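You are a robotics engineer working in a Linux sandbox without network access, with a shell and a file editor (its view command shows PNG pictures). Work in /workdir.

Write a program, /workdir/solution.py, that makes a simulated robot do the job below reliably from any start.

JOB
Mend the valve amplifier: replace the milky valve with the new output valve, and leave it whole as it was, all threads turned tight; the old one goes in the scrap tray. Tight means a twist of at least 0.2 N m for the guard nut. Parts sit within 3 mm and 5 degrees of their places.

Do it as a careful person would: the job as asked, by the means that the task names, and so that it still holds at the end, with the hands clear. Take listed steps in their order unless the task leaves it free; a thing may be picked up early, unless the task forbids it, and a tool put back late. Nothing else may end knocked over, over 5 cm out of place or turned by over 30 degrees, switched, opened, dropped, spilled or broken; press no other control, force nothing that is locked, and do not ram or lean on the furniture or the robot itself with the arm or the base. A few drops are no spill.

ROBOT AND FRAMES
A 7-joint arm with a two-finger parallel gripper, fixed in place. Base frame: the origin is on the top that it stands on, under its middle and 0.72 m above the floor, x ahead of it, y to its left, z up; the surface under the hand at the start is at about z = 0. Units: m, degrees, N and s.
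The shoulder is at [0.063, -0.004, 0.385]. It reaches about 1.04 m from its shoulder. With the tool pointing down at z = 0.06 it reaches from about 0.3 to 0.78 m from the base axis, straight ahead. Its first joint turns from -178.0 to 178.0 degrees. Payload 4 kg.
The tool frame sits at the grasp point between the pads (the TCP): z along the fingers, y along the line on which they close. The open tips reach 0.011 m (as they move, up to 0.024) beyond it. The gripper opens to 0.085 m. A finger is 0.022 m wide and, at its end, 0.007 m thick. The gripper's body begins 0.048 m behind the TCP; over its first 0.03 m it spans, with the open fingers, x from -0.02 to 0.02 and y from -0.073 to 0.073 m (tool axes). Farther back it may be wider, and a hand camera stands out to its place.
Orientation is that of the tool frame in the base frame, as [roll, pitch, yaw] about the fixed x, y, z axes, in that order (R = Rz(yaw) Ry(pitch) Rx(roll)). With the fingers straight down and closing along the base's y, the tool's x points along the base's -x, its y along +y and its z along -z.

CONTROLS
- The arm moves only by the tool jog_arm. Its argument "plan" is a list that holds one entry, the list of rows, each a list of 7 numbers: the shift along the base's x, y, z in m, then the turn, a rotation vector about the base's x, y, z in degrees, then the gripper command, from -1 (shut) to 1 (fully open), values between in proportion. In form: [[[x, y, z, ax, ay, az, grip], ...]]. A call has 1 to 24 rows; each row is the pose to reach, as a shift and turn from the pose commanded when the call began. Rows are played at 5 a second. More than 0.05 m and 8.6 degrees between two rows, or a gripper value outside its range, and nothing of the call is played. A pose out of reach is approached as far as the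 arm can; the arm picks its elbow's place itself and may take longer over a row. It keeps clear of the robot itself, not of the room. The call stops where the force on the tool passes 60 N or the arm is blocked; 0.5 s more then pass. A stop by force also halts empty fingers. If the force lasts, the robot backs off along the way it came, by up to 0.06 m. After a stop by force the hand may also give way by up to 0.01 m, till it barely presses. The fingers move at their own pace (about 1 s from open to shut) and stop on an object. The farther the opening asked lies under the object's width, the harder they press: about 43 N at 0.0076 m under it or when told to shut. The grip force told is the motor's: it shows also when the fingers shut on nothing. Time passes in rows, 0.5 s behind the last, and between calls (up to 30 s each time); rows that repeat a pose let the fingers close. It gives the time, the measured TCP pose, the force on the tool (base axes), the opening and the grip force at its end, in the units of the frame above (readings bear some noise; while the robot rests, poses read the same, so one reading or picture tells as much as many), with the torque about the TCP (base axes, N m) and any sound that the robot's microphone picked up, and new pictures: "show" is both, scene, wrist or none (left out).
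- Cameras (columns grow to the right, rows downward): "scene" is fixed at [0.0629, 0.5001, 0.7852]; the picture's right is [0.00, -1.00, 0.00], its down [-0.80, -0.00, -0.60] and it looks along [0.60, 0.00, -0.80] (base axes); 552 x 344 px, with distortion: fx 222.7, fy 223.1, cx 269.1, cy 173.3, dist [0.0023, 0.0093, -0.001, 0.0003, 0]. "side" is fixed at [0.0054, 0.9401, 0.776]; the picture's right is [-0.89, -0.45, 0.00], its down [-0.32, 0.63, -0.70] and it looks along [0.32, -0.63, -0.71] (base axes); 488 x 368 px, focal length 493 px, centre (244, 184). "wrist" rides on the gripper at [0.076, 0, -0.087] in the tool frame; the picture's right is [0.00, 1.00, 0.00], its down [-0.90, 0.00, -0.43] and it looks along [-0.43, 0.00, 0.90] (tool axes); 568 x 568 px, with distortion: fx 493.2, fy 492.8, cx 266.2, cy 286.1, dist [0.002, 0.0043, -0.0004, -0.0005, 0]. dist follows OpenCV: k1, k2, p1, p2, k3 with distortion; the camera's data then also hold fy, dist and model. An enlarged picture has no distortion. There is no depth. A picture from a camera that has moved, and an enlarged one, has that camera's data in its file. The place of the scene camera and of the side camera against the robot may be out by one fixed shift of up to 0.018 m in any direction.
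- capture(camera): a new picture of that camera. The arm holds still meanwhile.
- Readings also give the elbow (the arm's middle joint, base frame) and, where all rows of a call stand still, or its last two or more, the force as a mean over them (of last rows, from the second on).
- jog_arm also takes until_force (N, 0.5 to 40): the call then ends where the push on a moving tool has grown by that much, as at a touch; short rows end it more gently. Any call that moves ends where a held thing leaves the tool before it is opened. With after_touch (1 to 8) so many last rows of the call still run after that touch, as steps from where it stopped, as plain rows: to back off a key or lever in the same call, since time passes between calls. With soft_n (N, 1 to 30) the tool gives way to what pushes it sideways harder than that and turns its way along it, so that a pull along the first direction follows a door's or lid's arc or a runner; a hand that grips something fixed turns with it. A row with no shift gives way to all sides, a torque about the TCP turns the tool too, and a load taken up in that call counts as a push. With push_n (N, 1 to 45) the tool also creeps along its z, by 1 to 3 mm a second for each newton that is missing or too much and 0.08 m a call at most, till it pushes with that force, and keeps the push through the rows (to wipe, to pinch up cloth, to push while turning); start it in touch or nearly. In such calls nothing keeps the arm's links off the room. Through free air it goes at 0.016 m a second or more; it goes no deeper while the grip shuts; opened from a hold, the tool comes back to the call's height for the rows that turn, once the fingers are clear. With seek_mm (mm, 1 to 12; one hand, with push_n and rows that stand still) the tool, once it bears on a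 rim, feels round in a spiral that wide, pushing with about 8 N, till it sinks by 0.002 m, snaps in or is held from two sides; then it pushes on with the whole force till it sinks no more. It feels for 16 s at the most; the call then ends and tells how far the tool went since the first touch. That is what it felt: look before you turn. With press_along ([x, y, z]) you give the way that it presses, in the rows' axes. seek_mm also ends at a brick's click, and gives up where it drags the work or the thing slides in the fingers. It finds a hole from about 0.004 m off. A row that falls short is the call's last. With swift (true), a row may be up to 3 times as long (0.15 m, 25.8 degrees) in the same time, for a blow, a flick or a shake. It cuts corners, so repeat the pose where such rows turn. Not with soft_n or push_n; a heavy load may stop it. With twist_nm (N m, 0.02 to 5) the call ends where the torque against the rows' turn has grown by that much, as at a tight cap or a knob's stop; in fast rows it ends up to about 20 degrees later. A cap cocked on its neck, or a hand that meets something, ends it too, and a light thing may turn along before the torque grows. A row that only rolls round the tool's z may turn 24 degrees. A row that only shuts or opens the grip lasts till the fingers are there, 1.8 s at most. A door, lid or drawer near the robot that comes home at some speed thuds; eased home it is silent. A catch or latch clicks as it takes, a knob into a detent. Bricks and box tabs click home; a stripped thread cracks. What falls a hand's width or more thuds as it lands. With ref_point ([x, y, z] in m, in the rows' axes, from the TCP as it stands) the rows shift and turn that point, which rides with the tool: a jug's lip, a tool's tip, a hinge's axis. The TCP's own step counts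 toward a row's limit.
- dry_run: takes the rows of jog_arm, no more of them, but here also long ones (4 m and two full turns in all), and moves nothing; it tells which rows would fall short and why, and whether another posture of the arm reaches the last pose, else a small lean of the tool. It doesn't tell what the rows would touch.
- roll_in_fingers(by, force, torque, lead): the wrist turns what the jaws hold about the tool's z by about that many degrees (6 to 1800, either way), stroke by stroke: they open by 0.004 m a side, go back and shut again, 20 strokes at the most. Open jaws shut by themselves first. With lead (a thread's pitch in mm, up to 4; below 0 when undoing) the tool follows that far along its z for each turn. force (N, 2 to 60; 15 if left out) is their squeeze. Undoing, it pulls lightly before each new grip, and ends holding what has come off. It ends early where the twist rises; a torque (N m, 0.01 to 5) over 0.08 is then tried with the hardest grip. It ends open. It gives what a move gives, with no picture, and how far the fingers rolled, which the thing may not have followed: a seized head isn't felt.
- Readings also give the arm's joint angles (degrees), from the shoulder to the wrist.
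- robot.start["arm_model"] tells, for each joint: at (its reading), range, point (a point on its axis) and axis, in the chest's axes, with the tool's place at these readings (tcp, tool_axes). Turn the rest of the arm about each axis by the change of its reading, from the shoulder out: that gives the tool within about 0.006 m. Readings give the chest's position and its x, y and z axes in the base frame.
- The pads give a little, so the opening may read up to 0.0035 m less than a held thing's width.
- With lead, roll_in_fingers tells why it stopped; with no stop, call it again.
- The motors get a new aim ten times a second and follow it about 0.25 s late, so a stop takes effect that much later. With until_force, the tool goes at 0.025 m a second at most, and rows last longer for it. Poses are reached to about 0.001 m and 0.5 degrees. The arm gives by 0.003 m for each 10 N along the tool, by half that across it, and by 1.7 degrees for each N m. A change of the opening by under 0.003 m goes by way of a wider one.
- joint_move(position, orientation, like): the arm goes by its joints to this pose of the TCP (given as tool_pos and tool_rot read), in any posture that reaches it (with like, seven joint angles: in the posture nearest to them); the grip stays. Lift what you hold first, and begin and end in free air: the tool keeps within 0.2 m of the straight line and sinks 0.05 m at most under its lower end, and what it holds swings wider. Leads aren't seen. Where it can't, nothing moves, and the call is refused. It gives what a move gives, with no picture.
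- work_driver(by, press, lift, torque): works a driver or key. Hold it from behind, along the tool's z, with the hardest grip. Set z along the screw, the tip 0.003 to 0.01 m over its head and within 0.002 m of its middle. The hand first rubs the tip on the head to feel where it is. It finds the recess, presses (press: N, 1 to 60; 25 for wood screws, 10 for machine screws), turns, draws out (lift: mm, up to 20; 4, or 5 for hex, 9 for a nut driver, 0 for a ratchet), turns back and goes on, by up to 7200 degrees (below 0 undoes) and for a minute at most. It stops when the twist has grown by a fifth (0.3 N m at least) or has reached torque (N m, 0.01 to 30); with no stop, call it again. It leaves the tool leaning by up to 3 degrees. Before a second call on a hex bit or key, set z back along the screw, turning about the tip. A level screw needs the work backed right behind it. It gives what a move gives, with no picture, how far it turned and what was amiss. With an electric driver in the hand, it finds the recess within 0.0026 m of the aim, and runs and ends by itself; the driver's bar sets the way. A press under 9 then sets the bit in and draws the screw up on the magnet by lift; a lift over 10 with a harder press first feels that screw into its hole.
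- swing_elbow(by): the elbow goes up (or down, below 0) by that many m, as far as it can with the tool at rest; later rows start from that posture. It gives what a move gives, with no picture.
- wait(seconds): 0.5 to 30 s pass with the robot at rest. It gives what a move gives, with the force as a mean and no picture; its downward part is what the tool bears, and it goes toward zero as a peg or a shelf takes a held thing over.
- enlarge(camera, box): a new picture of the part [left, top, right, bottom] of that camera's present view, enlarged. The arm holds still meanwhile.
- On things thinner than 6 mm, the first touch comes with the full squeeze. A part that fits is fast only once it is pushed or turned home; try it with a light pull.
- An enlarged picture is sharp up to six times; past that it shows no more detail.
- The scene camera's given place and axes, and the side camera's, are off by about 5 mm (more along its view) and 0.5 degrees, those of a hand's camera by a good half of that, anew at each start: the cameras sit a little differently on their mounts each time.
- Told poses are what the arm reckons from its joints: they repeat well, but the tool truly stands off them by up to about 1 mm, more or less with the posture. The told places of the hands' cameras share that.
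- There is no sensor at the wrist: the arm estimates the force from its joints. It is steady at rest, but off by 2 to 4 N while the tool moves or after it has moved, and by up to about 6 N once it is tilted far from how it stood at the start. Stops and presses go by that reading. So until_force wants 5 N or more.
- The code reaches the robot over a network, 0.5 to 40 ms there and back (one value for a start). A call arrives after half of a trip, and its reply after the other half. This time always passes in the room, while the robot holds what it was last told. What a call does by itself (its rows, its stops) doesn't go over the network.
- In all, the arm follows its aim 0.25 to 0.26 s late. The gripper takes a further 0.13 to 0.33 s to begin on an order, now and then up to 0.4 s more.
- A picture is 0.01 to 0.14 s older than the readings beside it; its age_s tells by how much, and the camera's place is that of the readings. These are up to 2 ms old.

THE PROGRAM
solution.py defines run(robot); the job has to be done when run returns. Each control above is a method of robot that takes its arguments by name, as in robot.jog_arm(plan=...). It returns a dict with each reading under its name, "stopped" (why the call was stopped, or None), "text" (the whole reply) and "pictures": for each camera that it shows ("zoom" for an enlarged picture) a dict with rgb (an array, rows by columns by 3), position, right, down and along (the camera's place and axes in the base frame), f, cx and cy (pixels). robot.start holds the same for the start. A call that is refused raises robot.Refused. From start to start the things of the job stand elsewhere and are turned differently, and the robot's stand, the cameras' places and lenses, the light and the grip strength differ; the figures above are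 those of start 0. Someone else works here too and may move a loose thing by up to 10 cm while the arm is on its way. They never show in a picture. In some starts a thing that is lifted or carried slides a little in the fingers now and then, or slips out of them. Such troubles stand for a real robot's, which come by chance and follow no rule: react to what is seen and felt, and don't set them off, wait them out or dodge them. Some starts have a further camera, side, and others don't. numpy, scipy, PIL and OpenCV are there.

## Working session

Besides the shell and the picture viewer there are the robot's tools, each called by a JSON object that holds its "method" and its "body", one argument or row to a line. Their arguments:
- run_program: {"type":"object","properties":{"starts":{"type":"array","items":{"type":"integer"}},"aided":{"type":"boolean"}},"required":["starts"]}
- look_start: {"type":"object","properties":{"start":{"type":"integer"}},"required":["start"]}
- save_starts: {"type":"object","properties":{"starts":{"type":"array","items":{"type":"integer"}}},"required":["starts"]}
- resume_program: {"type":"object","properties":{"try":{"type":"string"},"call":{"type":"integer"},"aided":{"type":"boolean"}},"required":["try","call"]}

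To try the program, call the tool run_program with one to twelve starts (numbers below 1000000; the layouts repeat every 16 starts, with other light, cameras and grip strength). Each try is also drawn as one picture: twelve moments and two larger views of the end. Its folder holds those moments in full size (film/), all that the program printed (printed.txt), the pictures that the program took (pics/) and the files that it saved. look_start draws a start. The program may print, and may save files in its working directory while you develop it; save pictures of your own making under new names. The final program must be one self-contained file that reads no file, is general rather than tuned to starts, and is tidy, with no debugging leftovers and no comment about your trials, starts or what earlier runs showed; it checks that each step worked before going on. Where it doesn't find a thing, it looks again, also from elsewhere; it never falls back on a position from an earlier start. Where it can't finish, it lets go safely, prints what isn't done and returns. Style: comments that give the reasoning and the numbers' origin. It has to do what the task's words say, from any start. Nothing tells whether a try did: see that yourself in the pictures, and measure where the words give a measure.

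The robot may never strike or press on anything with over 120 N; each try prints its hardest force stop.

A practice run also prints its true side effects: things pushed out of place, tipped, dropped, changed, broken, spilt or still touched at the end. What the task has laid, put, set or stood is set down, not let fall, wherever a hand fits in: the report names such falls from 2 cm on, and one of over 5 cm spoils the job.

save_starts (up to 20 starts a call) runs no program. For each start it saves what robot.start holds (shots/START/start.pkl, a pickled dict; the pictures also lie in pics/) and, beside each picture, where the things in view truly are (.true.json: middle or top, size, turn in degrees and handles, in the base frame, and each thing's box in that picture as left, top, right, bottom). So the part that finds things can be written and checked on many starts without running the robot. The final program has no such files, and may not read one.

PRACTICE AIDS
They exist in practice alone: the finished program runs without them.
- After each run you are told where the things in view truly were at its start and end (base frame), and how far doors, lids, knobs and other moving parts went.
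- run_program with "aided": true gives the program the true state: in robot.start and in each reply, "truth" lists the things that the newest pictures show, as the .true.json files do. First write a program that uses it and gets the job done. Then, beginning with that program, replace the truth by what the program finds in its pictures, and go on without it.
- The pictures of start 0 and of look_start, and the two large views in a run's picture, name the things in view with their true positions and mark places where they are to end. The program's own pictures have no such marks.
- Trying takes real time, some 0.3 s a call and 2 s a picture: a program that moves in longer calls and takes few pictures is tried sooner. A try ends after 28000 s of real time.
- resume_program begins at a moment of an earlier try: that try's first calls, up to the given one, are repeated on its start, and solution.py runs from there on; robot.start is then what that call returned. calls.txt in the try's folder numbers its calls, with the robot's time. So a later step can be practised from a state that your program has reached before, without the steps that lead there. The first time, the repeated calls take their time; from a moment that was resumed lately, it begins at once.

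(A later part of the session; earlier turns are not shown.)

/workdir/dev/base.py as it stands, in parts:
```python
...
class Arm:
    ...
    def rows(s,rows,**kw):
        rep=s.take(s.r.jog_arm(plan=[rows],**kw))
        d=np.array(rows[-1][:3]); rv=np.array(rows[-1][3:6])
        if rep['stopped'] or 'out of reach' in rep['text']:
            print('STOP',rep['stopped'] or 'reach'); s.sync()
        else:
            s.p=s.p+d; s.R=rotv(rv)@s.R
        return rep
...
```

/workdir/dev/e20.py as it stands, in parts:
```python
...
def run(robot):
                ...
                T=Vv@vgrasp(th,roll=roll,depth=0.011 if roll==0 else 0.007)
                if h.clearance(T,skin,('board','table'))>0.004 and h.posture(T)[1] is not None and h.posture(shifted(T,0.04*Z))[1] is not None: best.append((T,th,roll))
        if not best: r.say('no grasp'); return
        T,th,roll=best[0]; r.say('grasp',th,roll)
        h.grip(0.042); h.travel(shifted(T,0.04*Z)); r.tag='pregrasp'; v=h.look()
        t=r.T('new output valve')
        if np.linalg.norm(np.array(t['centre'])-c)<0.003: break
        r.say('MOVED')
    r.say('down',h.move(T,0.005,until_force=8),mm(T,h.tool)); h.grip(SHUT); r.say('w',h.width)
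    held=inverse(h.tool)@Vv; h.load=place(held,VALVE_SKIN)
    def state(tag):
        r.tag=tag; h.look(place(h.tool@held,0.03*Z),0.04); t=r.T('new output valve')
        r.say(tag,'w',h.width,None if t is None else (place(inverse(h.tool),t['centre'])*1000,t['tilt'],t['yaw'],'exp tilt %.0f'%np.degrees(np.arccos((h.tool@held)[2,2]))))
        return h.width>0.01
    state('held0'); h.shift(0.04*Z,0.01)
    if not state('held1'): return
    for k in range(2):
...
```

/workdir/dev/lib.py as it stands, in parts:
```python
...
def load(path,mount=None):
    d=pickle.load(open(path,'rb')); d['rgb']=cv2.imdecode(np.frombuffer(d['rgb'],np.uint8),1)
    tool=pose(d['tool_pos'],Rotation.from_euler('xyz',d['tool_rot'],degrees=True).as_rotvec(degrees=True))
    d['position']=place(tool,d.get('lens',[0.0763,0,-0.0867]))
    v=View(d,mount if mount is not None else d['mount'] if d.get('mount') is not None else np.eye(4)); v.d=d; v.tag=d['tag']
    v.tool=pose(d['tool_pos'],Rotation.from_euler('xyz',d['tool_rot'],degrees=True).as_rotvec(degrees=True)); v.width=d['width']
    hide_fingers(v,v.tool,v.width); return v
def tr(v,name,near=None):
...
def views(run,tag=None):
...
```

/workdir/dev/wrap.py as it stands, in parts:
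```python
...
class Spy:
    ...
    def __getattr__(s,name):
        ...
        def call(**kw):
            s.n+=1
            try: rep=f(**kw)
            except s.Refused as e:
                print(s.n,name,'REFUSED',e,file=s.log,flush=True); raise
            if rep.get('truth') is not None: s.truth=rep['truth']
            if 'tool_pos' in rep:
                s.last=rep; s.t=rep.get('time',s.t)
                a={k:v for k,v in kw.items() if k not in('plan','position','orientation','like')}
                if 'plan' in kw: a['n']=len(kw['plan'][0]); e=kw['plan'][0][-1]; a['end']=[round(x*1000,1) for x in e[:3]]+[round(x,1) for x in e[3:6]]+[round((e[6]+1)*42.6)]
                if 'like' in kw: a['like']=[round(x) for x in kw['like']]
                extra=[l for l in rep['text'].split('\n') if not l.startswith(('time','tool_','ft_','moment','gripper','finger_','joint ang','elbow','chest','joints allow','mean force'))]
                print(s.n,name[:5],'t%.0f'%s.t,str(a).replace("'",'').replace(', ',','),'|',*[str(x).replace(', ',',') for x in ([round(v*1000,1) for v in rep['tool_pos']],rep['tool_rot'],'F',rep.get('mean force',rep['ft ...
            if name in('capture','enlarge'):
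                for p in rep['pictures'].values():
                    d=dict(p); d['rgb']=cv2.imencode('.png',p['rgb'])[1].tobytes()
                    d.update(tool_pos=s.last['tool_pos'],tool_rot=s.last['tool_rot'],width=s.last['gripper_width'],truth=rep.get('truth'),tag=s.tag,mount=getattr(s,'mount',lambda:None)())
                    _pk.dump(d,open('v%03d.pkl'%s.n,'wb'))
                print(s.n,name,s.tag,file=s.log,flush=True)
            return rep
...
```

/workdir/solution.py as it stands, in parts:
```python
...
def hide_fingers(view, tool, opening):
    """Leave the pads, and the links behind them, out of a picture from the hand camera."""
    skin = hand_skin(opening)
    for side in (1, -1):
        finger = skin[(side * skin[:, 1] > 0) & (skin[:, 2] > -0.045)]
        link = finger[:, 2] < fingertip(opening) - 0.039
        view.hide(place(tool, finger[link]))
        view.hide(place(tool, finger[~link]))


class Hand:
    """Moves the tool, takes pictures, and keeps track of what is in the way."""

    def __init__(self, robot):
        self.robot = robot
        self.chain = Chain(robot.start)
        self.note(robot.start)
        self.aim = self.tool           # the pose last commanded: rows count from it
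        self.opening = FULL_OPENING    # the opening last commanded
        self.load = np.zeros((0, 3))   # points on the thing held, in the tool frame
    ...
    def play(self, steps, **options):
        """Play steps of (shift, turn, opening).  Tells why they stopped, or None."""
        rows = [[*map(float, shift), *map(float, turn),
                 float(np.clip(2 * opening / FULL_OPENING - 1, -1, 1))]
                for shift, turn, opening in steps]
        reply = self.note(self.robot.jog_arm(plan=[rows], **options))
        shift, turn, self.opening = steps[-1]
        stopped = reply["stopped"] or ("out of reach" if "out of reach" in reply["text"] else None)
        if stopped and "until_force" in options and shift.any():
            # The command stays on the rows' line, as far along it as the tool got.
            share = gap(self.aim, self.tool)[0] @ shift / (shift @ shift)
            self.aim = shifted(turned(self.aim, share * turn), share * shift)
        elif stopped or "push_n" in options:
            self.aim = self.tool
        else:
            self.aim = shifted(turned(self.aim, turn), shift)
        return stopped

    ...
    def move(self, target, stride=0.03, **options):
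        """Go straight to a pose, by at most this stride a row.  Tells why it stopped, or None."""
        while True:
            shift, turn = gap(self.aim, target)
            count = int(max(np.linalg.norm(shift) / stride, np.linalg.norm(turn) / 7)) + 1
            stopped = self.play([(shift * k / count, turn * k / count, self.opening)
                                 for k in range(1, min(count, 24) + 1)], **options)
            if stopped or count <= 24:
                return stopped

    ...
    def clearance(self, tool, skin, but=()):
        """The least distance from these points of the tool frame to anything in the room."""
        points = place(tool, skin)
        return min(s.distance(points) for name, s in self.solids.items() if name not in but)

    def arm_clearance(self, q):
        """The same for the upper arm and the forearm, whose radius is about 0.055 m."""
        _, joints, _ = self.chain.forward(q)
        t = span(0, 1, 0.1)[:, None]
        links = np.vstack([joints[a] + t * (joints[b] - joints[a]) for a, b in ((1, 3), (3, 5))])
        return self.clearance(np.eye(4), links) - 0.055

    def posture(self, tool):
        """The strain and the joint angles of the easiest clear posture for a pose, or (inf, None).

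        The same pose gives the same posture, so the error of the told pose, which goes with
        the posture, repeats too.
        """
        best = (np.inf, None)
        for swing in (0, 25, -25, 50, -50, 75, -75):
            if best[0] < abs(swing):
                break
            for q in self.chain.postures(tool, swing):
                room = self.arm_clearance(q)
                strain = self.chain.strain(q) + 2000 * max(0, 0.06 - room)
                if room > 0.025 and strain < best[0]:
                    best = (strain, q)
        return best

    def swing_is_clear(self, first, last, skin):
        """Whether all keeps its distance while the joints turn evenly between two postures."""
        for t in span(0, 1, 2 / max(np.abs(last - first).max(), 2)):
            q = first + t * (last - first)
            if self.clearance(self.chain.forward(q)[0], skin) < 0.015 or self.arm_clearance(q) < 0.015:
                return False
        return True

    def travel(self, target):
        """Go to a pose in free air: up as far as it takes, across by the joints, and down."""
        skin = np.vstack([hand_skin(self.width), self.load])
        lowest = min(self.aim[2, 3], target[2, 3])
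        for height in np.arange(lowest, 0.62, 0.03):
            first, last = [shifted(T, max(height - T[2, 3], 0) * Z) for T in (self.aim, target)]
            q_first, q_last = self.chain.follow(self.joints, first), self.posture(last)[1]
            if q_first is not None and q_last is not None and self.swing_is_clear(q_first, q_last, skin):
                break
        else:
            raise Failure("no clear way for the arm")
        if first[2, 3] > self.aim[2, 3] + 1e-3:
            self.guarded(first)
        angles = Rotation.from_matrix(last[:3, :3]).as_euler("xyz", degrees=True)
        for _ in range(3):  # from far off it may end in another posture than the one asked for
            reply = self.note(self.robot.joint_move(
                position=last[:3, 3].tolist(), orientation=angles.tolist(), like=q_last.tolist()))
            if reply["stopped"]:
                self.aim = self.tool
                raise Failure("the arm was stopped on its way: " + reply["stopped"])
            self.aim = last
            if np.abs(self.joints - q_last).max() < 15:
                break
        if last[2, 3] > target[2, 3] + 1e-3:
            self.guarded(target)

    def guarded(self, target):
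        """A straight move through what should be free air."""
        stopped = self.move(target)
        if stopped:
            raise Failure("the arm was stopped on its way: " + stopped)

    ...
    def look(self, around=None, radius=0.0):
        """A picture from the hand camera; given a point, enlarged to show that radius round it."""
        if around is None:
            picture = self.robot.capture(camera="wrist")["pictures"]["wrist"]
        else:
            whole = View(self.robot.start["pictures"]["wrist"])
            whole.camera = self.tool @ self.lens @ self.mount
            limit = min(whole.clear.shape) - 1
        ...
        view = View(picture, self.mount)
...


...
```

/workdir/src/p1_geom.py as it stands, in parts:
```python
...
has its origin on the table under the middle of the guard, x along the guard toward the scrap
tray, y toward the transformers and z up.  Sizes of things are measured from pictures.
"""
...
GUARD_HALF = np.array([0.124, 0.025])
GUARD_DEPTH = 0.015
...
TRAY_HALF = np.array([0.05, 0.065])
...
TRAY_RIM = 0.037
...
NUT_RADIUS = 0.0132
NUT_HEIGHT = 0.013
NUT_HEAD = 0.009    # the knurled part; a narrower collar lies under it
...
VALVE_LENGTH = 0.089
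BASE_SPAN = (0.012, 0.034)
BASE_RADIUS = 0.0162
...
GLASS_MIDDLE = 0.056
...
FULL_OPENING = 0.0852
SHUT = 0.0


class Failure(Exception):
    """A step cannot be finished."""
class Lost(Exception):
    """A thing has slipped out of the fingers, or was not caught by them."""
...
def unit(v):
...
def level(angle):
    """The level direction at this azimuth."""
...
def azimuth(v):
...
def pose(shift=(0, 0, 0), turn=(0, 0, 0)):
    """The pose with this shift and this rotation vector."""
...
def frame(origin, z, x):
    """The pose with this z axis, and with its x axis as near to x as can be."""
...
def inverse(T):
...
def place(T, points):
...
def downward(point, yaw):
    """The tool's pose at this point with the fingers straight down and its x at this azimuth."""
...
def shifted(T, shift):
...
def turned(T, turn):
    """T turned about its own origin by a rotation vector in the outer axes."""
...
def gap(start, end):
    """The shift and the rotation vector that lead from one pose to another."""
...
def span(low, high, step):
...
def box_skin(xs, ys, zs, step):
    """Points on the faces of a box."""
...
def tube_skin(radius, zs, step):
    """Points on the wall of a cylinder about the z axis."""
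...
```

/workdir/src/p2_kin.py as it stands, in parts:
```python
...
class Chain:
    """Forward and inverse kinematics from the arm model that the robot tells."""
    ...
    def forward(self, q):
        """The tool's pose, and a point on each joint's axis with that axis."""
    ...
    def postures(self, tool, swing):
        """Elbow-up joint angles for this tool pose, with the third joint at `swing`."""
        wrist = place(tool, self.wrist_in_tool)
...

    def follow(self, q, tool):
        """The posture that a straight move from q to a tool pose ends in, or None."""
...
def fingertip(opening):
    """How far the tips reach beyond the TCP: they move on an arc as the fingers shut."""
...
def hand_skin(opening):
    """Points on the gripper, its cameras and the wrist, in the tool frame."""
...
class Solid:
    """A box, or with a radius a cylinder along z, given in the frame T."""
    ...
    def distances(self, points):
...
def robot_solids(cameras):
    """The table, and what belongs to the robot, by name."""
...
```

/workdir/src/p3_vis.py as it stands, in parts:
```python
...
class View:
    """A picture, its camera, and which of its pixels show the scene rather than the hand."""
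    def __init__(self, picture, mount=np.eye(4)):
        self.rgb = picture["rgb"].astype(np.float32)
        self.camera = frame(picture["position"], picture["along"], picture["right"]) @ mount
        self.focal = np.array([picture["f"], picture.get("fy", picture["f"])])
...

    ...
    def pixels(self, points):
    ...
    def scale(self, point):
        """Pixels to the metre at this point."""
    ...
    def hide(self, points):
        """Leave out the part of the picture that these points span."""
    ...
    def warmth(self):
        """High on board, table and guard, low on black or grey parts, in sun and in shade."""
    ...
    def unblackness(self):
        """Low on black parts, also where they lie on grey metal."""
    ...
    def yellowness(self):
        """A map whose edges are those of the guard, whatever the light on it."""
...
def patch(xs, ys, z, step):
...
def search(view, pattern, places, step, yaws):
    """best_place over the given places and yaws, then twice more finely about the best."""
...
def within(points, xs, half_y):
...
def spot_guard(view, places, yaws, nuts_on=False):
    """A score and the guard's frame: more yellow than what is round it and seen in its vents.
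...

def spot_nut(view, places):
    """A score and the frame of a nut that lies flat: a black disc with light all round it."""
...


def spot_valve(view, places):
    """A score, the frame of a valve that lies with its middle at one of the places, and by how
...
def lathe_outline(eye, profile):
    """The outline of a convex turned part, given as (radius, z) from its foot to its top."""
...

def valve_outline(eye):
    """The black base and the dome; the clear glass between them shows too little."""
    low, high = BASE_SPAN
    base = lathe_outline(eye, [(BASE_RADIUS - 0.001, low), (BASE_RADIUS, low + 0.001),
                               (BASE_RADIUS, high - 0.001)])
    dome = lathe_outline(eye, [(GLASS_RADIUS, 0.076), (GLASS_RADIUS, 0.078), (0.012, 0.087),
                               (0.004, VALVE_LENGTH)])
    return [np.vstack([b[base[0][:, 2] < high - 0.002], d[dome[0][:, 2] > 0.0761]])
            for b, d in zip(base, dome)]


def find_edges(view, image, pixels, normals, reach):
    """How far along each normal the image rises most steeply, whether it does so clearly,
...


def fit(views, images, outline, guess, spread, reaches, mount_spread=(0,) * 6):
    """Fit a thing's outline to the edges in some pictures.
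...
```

View /tmp/m.png

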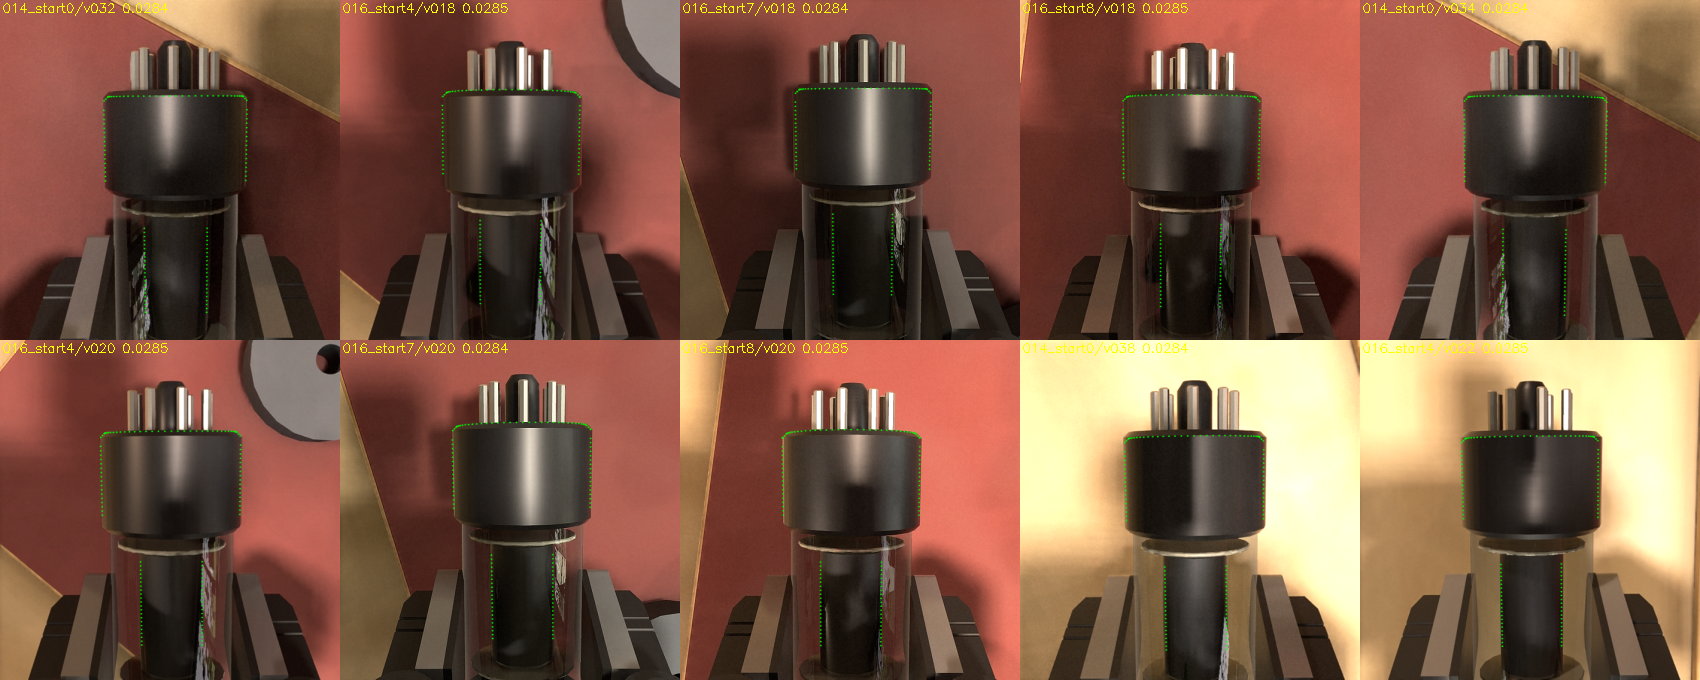

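```bash
cd /workdir && cat > /tmp/a.py <<'E'
exec(open('/workdir/dev/lib.py').read())
def vgrasp(theta,along=GLASS_MIDDLE,roll=0,depth=0.011):
    s,c=np.sin(np.radians(theta)),np.cos(np.radians(theta))
    off=0.024*s+0.011*abs(c)-depth
    return pose(turn=(0,0,roll))@frame(along*Z-off*X+off*c/s*Z, s*X-c*Z, -s*Z-c*X)
def vo(eye):
    low, high = BASE_SPAN
    base = lathe_outline(eye, [(BR - 0.001, low), (BR, low + 0.001),(BR, high - 0.001)])
    core = lathe_outline(eye, [(CR, 0.040), (CR, 0.066)])
    return [np.vstack([b[base[0][:, 2] < high - 0.002], d[(np.abs(core[1][:,2])>0.5)&(CR>0.001)]]) for b, d in zip(base, core)]
vs=[v for t in ('held0','held1','held2','held4') for v in views('01[46]_start*',t) if 0.028<v.width<0.029 and not v.name.startswith('016_start2')]
for v in vs: v.camera=v.camera@pickle.load(open('runs/'+v.name.split('/')[0]+'/cal.pk','rb'))[1]
def lin(v):
    r,g,b=cv2.GaussianBlur(v.rgb,(0,0),0.7).transpose(2,0,1); return (r-b)/(cv2.GaussianBlur(r+b,(0,0),12)+30)*2
for nm,f in (('warm',lambda v:v.warmth()),('lin',lin)):
 for BR,CR in ((0.016,0.0068),(0.016,0.007),(0.016,0.0001),(0.0158,0.0068)):
  E=[]
  for v in vs:
    G=v.tool@inverse(vgrasp(70))
    T,_,s=fit([v],[f(v)],vo,G,(0.004,0.002,0.006,1,4,0),(0.005,0.003,0.002,0.001,0.0007))
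    t=tr(v,'new output valve')
    e=place(inverse(T),t['centre'])*1000-[0,0,44.5]
    E.append(np.r_[e,np.degrees(np.arccos(T[2,2]))-t['tilt'],s])
  print(nm,BR,CR,np.mean(E,0),np.std(E,0))
E
python3 /tmp/a.py
```

```text
warm 0.016 0.0068 [-1.32  0.   -0.11 -0.28  0.66] [0.98 0.49 0.69 1.09 0.07]
warm 0.016 0.007 [-1.51 -0.11 -0.13 -0.37  0.67] [1.37 0.42 0.75 1.08 0.09]
warm 0.016 0.0001 [-1.83 -0.08  0.03 -0.08  0.66] [0.97 0.57 0.74 0.82 0.12]
warm 0.0158 0.0068 [-0.48 -0.09 -0.09 -0.38  0.65] [1.42 0.49 0.64 1.3  0.09]
lin 0.016 0.0068 [-1.04 -0.39  0.39 -1.1   0.64] [0.96 0.31 0.56 0.66 0.1 ]
lin 0.016 0.007 [-0.89 -0.3   0.42 -1.04  0.68] [1.35 0.36 0.56 0.64 0.09]
lin 0.016 0.0001 [-1.95 -0.31  0.56 -0.42  0.77] [0.76 0.35 0.54 0.49 0.08]
lin 0.0158 0.0068 [ 0.35 -0.37  0.3  -1.25  0.67] [1.69 0.4  0.57 0.68 0.09]
```

```bash
cd /workdir && python3 - <<'E'
def sub(p,old,new):
    s=open(p).read(); assert s.count(old)==1,(p,old,s.count(old)); open(p,'w').write(s.replace(old,new))
def between(p,a,b,new):
    s=open(p).read(); i=s.index(a); j=s.index(b,i) if b else len(s); open(p,'w').write(s[:i]+new+s[j:])
p='src/p3_vis.py'
between(p,'def valve_outline','def find_edges','''def valve_outline(eye):
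    """The sides and the foot of the black base; the clear glass shows too little."""
    (low, high), radius = BASE_SPAN, BASE_RADIUS - 0.0005  # light spills over its dark edge
    parts = lathe_outline(eye, [(radius - 0.001, low), (radius, low + 0.001), (radius, high)])
    return [part[parts[0][:, 2] < high - 0.002] for part in parts]


''')
sub(p,'''def spot_nut(view, places):''','''def spot_tray(view, places):
    """A score and the tray's frame, which lies on the table: a yellow oblong with a rim."""
    x, y = TRAY_HALF + 0.005
    points = patch((-x - 0.02, x + 0.02), (-y - 0.02, y + 0.02), TRAY_RIM - 0.007, 0.003)
    pattern = [(view.yellowness(), points, 1.0 * within(points, (-x, x), y))]
    return search(view, pattern, places, 0.008, np.arange(0, 180, 10))


def spot_nut(view, places):''')
E
cat > src/p4_hand.py <<'E'
# ---------------------------------------------------------------- moving the hand

def hide_fingers(view, tool, opening):
    """Leave the pads, and the links behind them, out of a picture from the hand camera."""
    skin = hand_skin(opening)
    for side in (1, -1):
        finger = skin[(side * skin[:, 1] > 0) & (skin[:, 2] > -0.045)]
        link = finger[:, 2] < fingertip(opening) - 0.039
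        view.hide(place(tool, finger[link]))
        view.hide(place(tool, finger[~link]))


class Hand:
    """Moves the tool, takes pictures, and keeps track of what is in the way."""

    def __init__(self, robot):
        self.robot = robot
        self.chain = Chain(robot.start)
        self.part = None               # the part in the fingers
        self.held = np.eye(4)          # its pose in the tool frame
        self.heard = ""                # the sounds picked up since this was last emptied
        self.note(robot.start)
        self.aim = self.tool           # the pose last commanded: rows count from it
        self.opening = FULL_OPENING    # the opening last commanded
        pictures = robot.start["pictures"]
        self.solids = robot_solids([p["position"] for name, p in pictures.items() if name != "wrist"])
        self.whole = View(pictures["wrist"])
        self.lens = inverse(self.tool) @ self.whole.camera
        self.mount = np.eye(4)         # how far the hand camera is off its told place

    def note(self, reply):
        """Take in the readings of a reply."""
        turn = Rotation.from_euler("xyz", reply["tool_rot"], degrees=True)
        self.tool = pose(reply["tool_pos"], turn.as_rotvec(degrees=True))
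        self.joints = np.array(reply["joint angles"])
        self.width = reply["gripper_width"]
        self.heard += str(reply.get("heard", ""))
        return reply

    def watch_part(self):
        """Keep track of the part held, and raise Lost if the fingers have shut without it."""
        part = self.part
        if part is not None:
            part.pose = self.tool @ self.held
            if self.width < part.widths[0] - 0.004:
                self.part = None
                raise Lost(f"the {part.name} slipped out of the fingers")

    def play(self, steps, **options):
        """Play steps of (shift, turn, opening).  Tells why they stopped, or None."""
        rows = [[*map(float, shift), *map(float, turn),
                 float(np.clip(2 * opening / FULL_OPENING - 1, -1, 1))]
                for shift, turn, opening in steps]
        reply = self.note(self.robot.jog_arm(plan=[rows], **options))
        shift, turn, self.opening = steps[-1]
        stopped = reply["stopped"] or ("out of reach" if "out of reach" in reply["text"] else None)
        if stopped and "until_force" in options and shift.any():
            # The command stays on the rows' line, as far along it as the tool got.
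            share = gap(self.aim, self.tool)[0] @ shift / (shift @ shift)
            self.aim = shifted(turned(self.aim, share * turn), share * shift)
        elif stopped or "push_n" in options:
            self.aim = self.tool
        else:
            self.aim = shifted(turned(self.aim, turn), shift)
        self.watch_part()
        return stopped

    def grip(self, opening):
        self.play([(np.zeros(3), np.zeros(3), opening)])

    def move(self, target, stride=0.03, **options):
        """Go straight to a pose, by at most this stride a row.  Tells why it stopped, or None."""
        while True:
            shift, turn = gap(self.aim, target)
            count = int(max(np.linalg.norm(shift) / stride, np.linalg.norm(turn) / 7)) + 1
            stopped = self.play([(shift * k / count, turn * k / count, self.opening)
                                 for k in range(1, min(count, 24) + 1)], **options)
            if stopped or count <= 24:
                return stopped

    def glide(self, target):
        """A straight move through what should be free air."""
        stopped = self.move(target)
        if stopped:
            raise Failure("the arm was stopped on its way: " + stopped)

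    def feel(self, target, force=7, stride=0.004):
        """Go slowly toward a pose until something pushes back.  Tells how far short it ends.

        The force reading jumps by up to 4 N as the arm sets off, so a stop counts only if a
        second go gets no farther.
        """
        way = unit(target[:3, 3] - self.aim[:3, 3])
        short = np.inf
        while True:
            stopped = self.move(target, stride, until_force=force)
            before, short = short, gap(self.tool, target)[0] @ way
            if not stopped or short > before - 0.002:
                return short

    def spin(self, angle, rise=0.0):
        """Turn the downward tool about its own axis.  At over 12 degrees a row the last joint
        can't keep up, and the elbow swings far out."""
        count = int(np.ceil(abs(angle) / 12))
        stopped = self.play([(rise * k / count * Z, angle * k / count * Z, self.opening)
                             for k in range(1, count + 1)])
        if stopped:
            raise Failure("the hand was stopped in turning: " + stopped)

    def seek(self, radius, force):
        """Feel round in a spiral for the hole that the part held belongs in, and push it in."""
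        self.play([(np.zeros(3), np.zeros(3), self.opening)], seek_mm=1000 * radius,
                  push_n=force, press_along=[0, 0, -1])

    # ---- keeping clear

    def clearance(self, tool, skin, but=()):
        """The least distance from these points of the tool frame to anything in the room."""
        points = place(tool, skin)
        return min(s.distances(points).min() for name, s in self.solids.items() if name not in but)

    def arm_clearance(self, q):
        """The same for the upper arm and the forearm, whose radius is about 0.055 m."""
        _, joints, _ = self.chain.forward(q)
        t = span(0, 1, 0.1)[:, None]
        links = np.vstack([joints[a] + t * (joints[b] - joints[a]) for a, b in ((1, 3), (3, 5))])
        return self.clearance(np.eye(4), links) - 0.055

    def posture(self, tool):
        """The strain and the joint angles of the easiest clear posture for a pose, or (inf, None).

        The same pose gives the same posture, so the error of the told pose, which goes with
        the posture, repeats too.
        """
        best = (np.inf, None)
        for swing in (0, 25, -25, 50, -50, 75, -75):
            if best[0] < abs(swing):
                break
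            for q in self.chain.postures(tool, swing):
                room = self.arm_clearance(q)
                strain = self.chain.strain(q) + 2000 * max(0, 0.06 - room)
                if room > 0.025 and strain < best[0]:
                    best = (strain, q)
        return best

    def easiest(self, choices, opening, least=0.002, but=()):
        """The best of some (cost, tool pose) that the hand can come down to, or None.

        Each millimetre of room under 6 more than the least counts as much as 10 of strain.
        """
        skin, best = hand_skin(opening), (np.inf, None)
        for cost, tool in sorted(choices, key=lambda choice: choice[0]):
            if cost >= best[0]:
                break
            above = shifted(tool, HOVER * Z)
            room = min(self.clearance(tool, skin, (*but, *FLOORS)),
                       self.clearance(above, skin, but)) - least
            cost += 1e4 * max(0, 0.006 - room)
            if room > 0 and cost < best[0]:
                cost += max(self.posture(tool)[0], self.posture(above)[0])
                best = min(best, (cost, tool), key=lambda choice: choice[0])
        return best[1]

    def swing_is_clear(self, first, last, skin):
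        """Whether all keeps its distance while the joints turn evenly between two postures."""
        for t in span(0, 1, 2 / max(np.abs(last - first).max(), 2)):
            q = first + t * (last - first)
            if self.clearance(self.chain.forward(q)[0], skin) < 0.018 or self.arm_clearance(q) < 0.015:
                return False
        return True

    def swing(self, target, q):
        """Go to a pose by the joints.  In legs of 45 degrees the arm keeps to the way checked."""
        first, count = self.joints, int(np.abs(q - self.joints).max() / 45) + 1
        for k in range(1, count + 1):
            like = first + (q - first) * k / count
            leg = target if k == count else self.chain.forward(like)[0]
            angles = Rotation.from_matrix(leg[:3, :3]).as_euler("xyz", degrees=True)
            reply = self.note(self.robot.joint_move(
                position=leg[:3, 3].tolist(), orientation=angles.tolist(), like=like.tolist()))
            self.aim = self.tool if reply["stopped"] else leg
            self.watch_part()
            if reply["stopped"]:
                raise Failure("the arm was stopped on its way: " + reply["stopped"])

    def travel(self, target):
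        """Go to a pose in free air: up as far as it takes, across by the joints, and down."""
        skin = hand_skin(self.width)
        if self.part is not None:
            skin = np.vstack([skin, place(self.held, self.part.skin)])
        for height in np.arange(min(self.aim[2, 3], target[2, 3]), 0.62, 0.02):
            first, last = [shifted(T, max(height - T[2, 3], 0) * Z) for T in (self.aim, target)]
            q_first, q_last = self.chain.follow(self.joints, first), self.posture(last)[1]
            if q_first is not None and q_last is not None and self.swing_is_clear(q_first, q_last, skin):
                break
        else:
            raise Failure("there is no clear way for the arm")
        if first[2, 3] > self.aim[2, 3] + 1e-3:
            self.glide(first)
        self.swing(last, q_last)
        if last[2, 3] > target[2, 3] + 1e-3:
            self.glide(target)

    # ---- looking

    def look(self, around=None, radius=0.0):
        """A picture from the hand camera; given a point, enlarged to show that radius round it."""
        camera = self.tool @ self.lens
        if around is None:
            picture = self.robot.capture(camera="wrist")["pictures"]["wrist"]
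        else:
            self.whole.camera = camera @ self.mount
            limit = min(self.whole.clear.shape) - 1
            half = min(radius * self.whole.scale(around), limit / 2)
            middle = np.clip(self.whole.pixels(around), half, limit - half)
            box = [int(v) for v in (*(middle - half), *(middle + half))]
            picture = self.robot.enlarge(camera="wrist", box=box)["pictures"]["zoom"]
        # A picture's own told place isn't quite rigid with the tool, which is what matters here.
        view = View({**picture, "position": camera[:3, 3]}, self.mount)
        hide_fingers(view, self.tool, self.width)
        return view

    def look_down_on(self, point, distance=0.3):
        """A picture of a point from as nearly straight above as the arm gets, or None."""
        choices = []
        for lean in (5, 15, 25, 35):
            for side in range(0, 360, 45):
                along = place(pose(turn=lean * level(side + 90)), -Z)
                for near in (0, 0.05):
                    eye = point - (distance - near) * along
                    for up in self.outward(point) + np.array([0, -60, 60]):
                        camera = frame(eye, along, np.cross(along, level(up)))
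                        choices.append((2 * lean + 500 * near, camera @ inverse(self.lens)))
        tool = self.easiest(choices, FULL_OPENING, least=0.03)
        if tool is None:
            return None
        self.travel(tool)
        self.grip(FULL_OPENING)
        return self.look()

    def outward(self, point):
        """The azimuth of the downward tool's x with the last joint in the middle of its range."""
        return azimuth(point - self.chain.points[0])


E
cat > src/p5_parts.py <<'E'
# ---------------------------------------------------------------- the loose parts

class Part:
    """A loose part: where it was last known to be, and how it is found and gripped.

    skin holds points on it and middle its middle, in its own frame; rest is how high that frame
    lies over what the part lies on.  The fingers open by `opening` for it, and then read a width
    within `widths`.  A spot with a score under `sure` isn't this part.
    """

    def __init__(self, name, at):
        self.name = name
        self.pose = at

    def centre(self):
        return place(self.pose, self.middle)

    def solid(self):
        return Solid(self.pose, *zip(self.skin.min(0), self.skin.max(0)))

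    def measure(self, hand):
        """The part's pose in the tool frame, as far as the hand camera can tell it."""
        return hand.held


class Nut(Part):
    skin = tube_skin(NUT_RADIUS, (-NUT_HEIGHT, 0), 0.006)
    middle = -NUT_HEIGHT / 2 * Z
    rest = NUT_HEIGHT
    opening, widths, sure = 0.036, (0.022, 0.028), 0.75
    grip_height = fingertip(0.026) - NUT_HEAD - 0.0005  # the pads just cover the knurled head

    def spot(self, view, places):
        return spot_nut(view, places)

    def sight(self, hand):
        """The pose as seen from just above the grasp, or None if it isn't there."""
        view = hand.look(self.centre(), 0.04)
        score, rough = spot_nut(view, self.pose[:3, 3] + patch(*[(-0.012, 0.012)] * 2, 0, 0.004))
        if score < self.sure:
            return None
        shift = fit([view], [view.unblackness()], nut_outline, rough, (0.003, 0.003, 0, 0, 0, 0),
                    (0.003, 0.002, 0.001, 0.0007))[0][:3, 3] - self.pose[:3, 3]
        return shifted(self.pose, shift)

    def grasps(self):
        return [(0, downward(self.pose[:3, 3] + self.grip_height * Z, yaw)) for yaw in range(0, 360, 15)]

    def lying(self, point, yaw):
        return pose(point + self.rest * Z, yaw * Z)


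class Guard(Part):
    skin = box_skin(*np.outer(GUARD_HALF, [-1, 1]), (-GUARD_DEPTH, 0), 0.01)
    middle = -GUARD_DEPTH / 2 * Z
    rest = GUARD_DEPTH
    opening, widths, sure = 0.068, (0.046, 0.053), 0.55
    grip_height = fingertip(0.05) - GUARD_DEPTH + 0.003  # the tips end 3 mm above its edges

    def spot(self, view, places):
        score, T = spot_guard(view, places, np.arange(0, 180, 10))
        return score, T if T[:3, 0] @ self.pose[:3, 0] > 0 else turned(T, 180 * Z)

    def fit(self, view, guess, spread):
        """Its pose from its edges, or None if too few of them are where they should be."""
        T, _, share = fit([view], [-view.yellowness()], guard_outline, guess, spread,
                          (0.006, 0.004, 0.003, 0.002, 0.0012, 0.001))
        return T if share > 0.45 else None

    def sight(self, hand):
        return self.fit(hand.look(), self.pose, (0.005, 0.005, 0.002, 1, 2, 2))

    def measure(self, hand):
        seen = self.fit(hand.look(), hand.tool @ hand.held, (0.005, 0.001, 0.003, 0.5, 4, 0.5))
        return hand.held if seen is None else inverse(hand.tool) @ seen

    def grasps(self):
        return [(0, self.pose @ frame(self.grip_height * Z, -Z, side * X)) for side in (1, -1)]

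    def lying(self, point, yaw):
        return pose(point + self.rest * Z, yaw * Z)


class Valve(Part):
    skin = np.vstack([tube_skin(0.01, (0, BASE_SPAN[0]), 0.006),
                      tube_skin(BASE_RADIUS, (BASE_SPAN[0], VALVE_LENGTH), 0.006)])
    middle = VALVE_LENGTH / 2 * Z
    rest = 0.0155
    opening, widths, sure = 0.039, (0.026, 0.034), 0.55

    def spot(self, view, places):
        return spot_valve(view, places)[:2]

    def sight(self, hand):
        near = self.centre() + patch(*[(-0.012, 0.012)] * 2, 0, 0.004)
        score, seen, _ = spot_valve(hand.look(), near)
        return seen if score > self.sure and seen[:3, 2] @ self.pose[:3, 2] > 0.95 else None

    def measure(self, hand):
        view, guess = hand.look(place(self.pose, 0.03 * Z), 0.045), hand.tool @ hand.held
        seen, _, share = fit([view], [view.warmth()], valve_outline, guess, (0.004, 0.001, 0.006, 0.5, 5, 0),
                             (0.008, 0.005, 0.003, 0.002, 0.001, 0.0007))
        if share < 0.4:
            return hand.held
        # The picture tells the place along the axis well, but the depth between the pads only
        # to 3 mm and the lean to 3 degrees; within that, the grasp tells them better.
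        shift, turn = gap(np.eye(4), inverse(guess) @ seen)
        if abs(shift[0]) < 0.003 and abs(turn[1]) < 3:
            return hand.held @ pose(shift[2] * Z)
        return inverse(hand.tool) @ seen

    @staticmethod
    def grasp(lean, along=GLASS_MIDDLE, roll=0):
        """The tool's pose in the valve's frame: it comes along x, `lean` degrees off the valve's
        axis, with the camera over the base, and the tips' lowest corner 11 mm past the axis.
        Rolled about that axis one tip goes lower, so then they go less deep."""
        s, c = np.sin(np.radians(lean)), np.cos(np.radians(lean))
        depth = 0.011 - 0.03 * abs(np.sin(np.radians(roll)))
        back = fingertip(0.03) * s + 0.011 * abs(c) - depth
        return pose(turn=roll * Z) @ frame((along + back * c / s) * Z - back * X,
                                           s * X - c * Z, -s * Z - c * X)

    def grasps(self):
        """First those across the glass, with which it goes between the other valves and lies
        flat in the tray; then any that lifts it, to lay it down where such a grasp fits."""
        good = [(3 * abs(lean - 70) + 3 * abs(roll) + 3000 * abs(along - GLASS_MIDDLE),
                 self.pose @ self.grasp(lean, along, roll))
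                for lean in (60, 65, 70, 80) for roll in (0, 10, -10) for along in (0.05, 0.056, 0.064)]
        end_for_end = pose(VALVE_LENGTH * Z, 180 * X)
        other = [(1000 + abs(lean - 90) + 3 * abs(roll) + 1000 * abs(along - VALVE_LENGTH / 2),
                  self.pose @ end @ self.grasp(lean, along, roll))
                 for lean in (60, 75, 90, 105, 120) for roll in (0, 10, -10)
                 for along in (0.022, 0.034, 0.045, 0.056, 0.067) for end in (np.eye(4), end_for_end)]
        return good + other

    def lying(self, point, yaw):
        return frame(point + self.rest * Z - VALVE_LENGTH / 2 * level(yaw), level(yaw), -Z)


E
python3 - <<'E'
p='/workdir/src/p1_geom.py'; s=open(p).read()
s=s.replace('''SHUT = 0.0
''','''SHUT = 0.0
HOVER = 0.04    # the last and the first stretch of a way are straight down and up, and slow
FLOORS = ("table", "board", "tray")
''')
open(p,'w').write(s)
E
```

```text
(no output)
```

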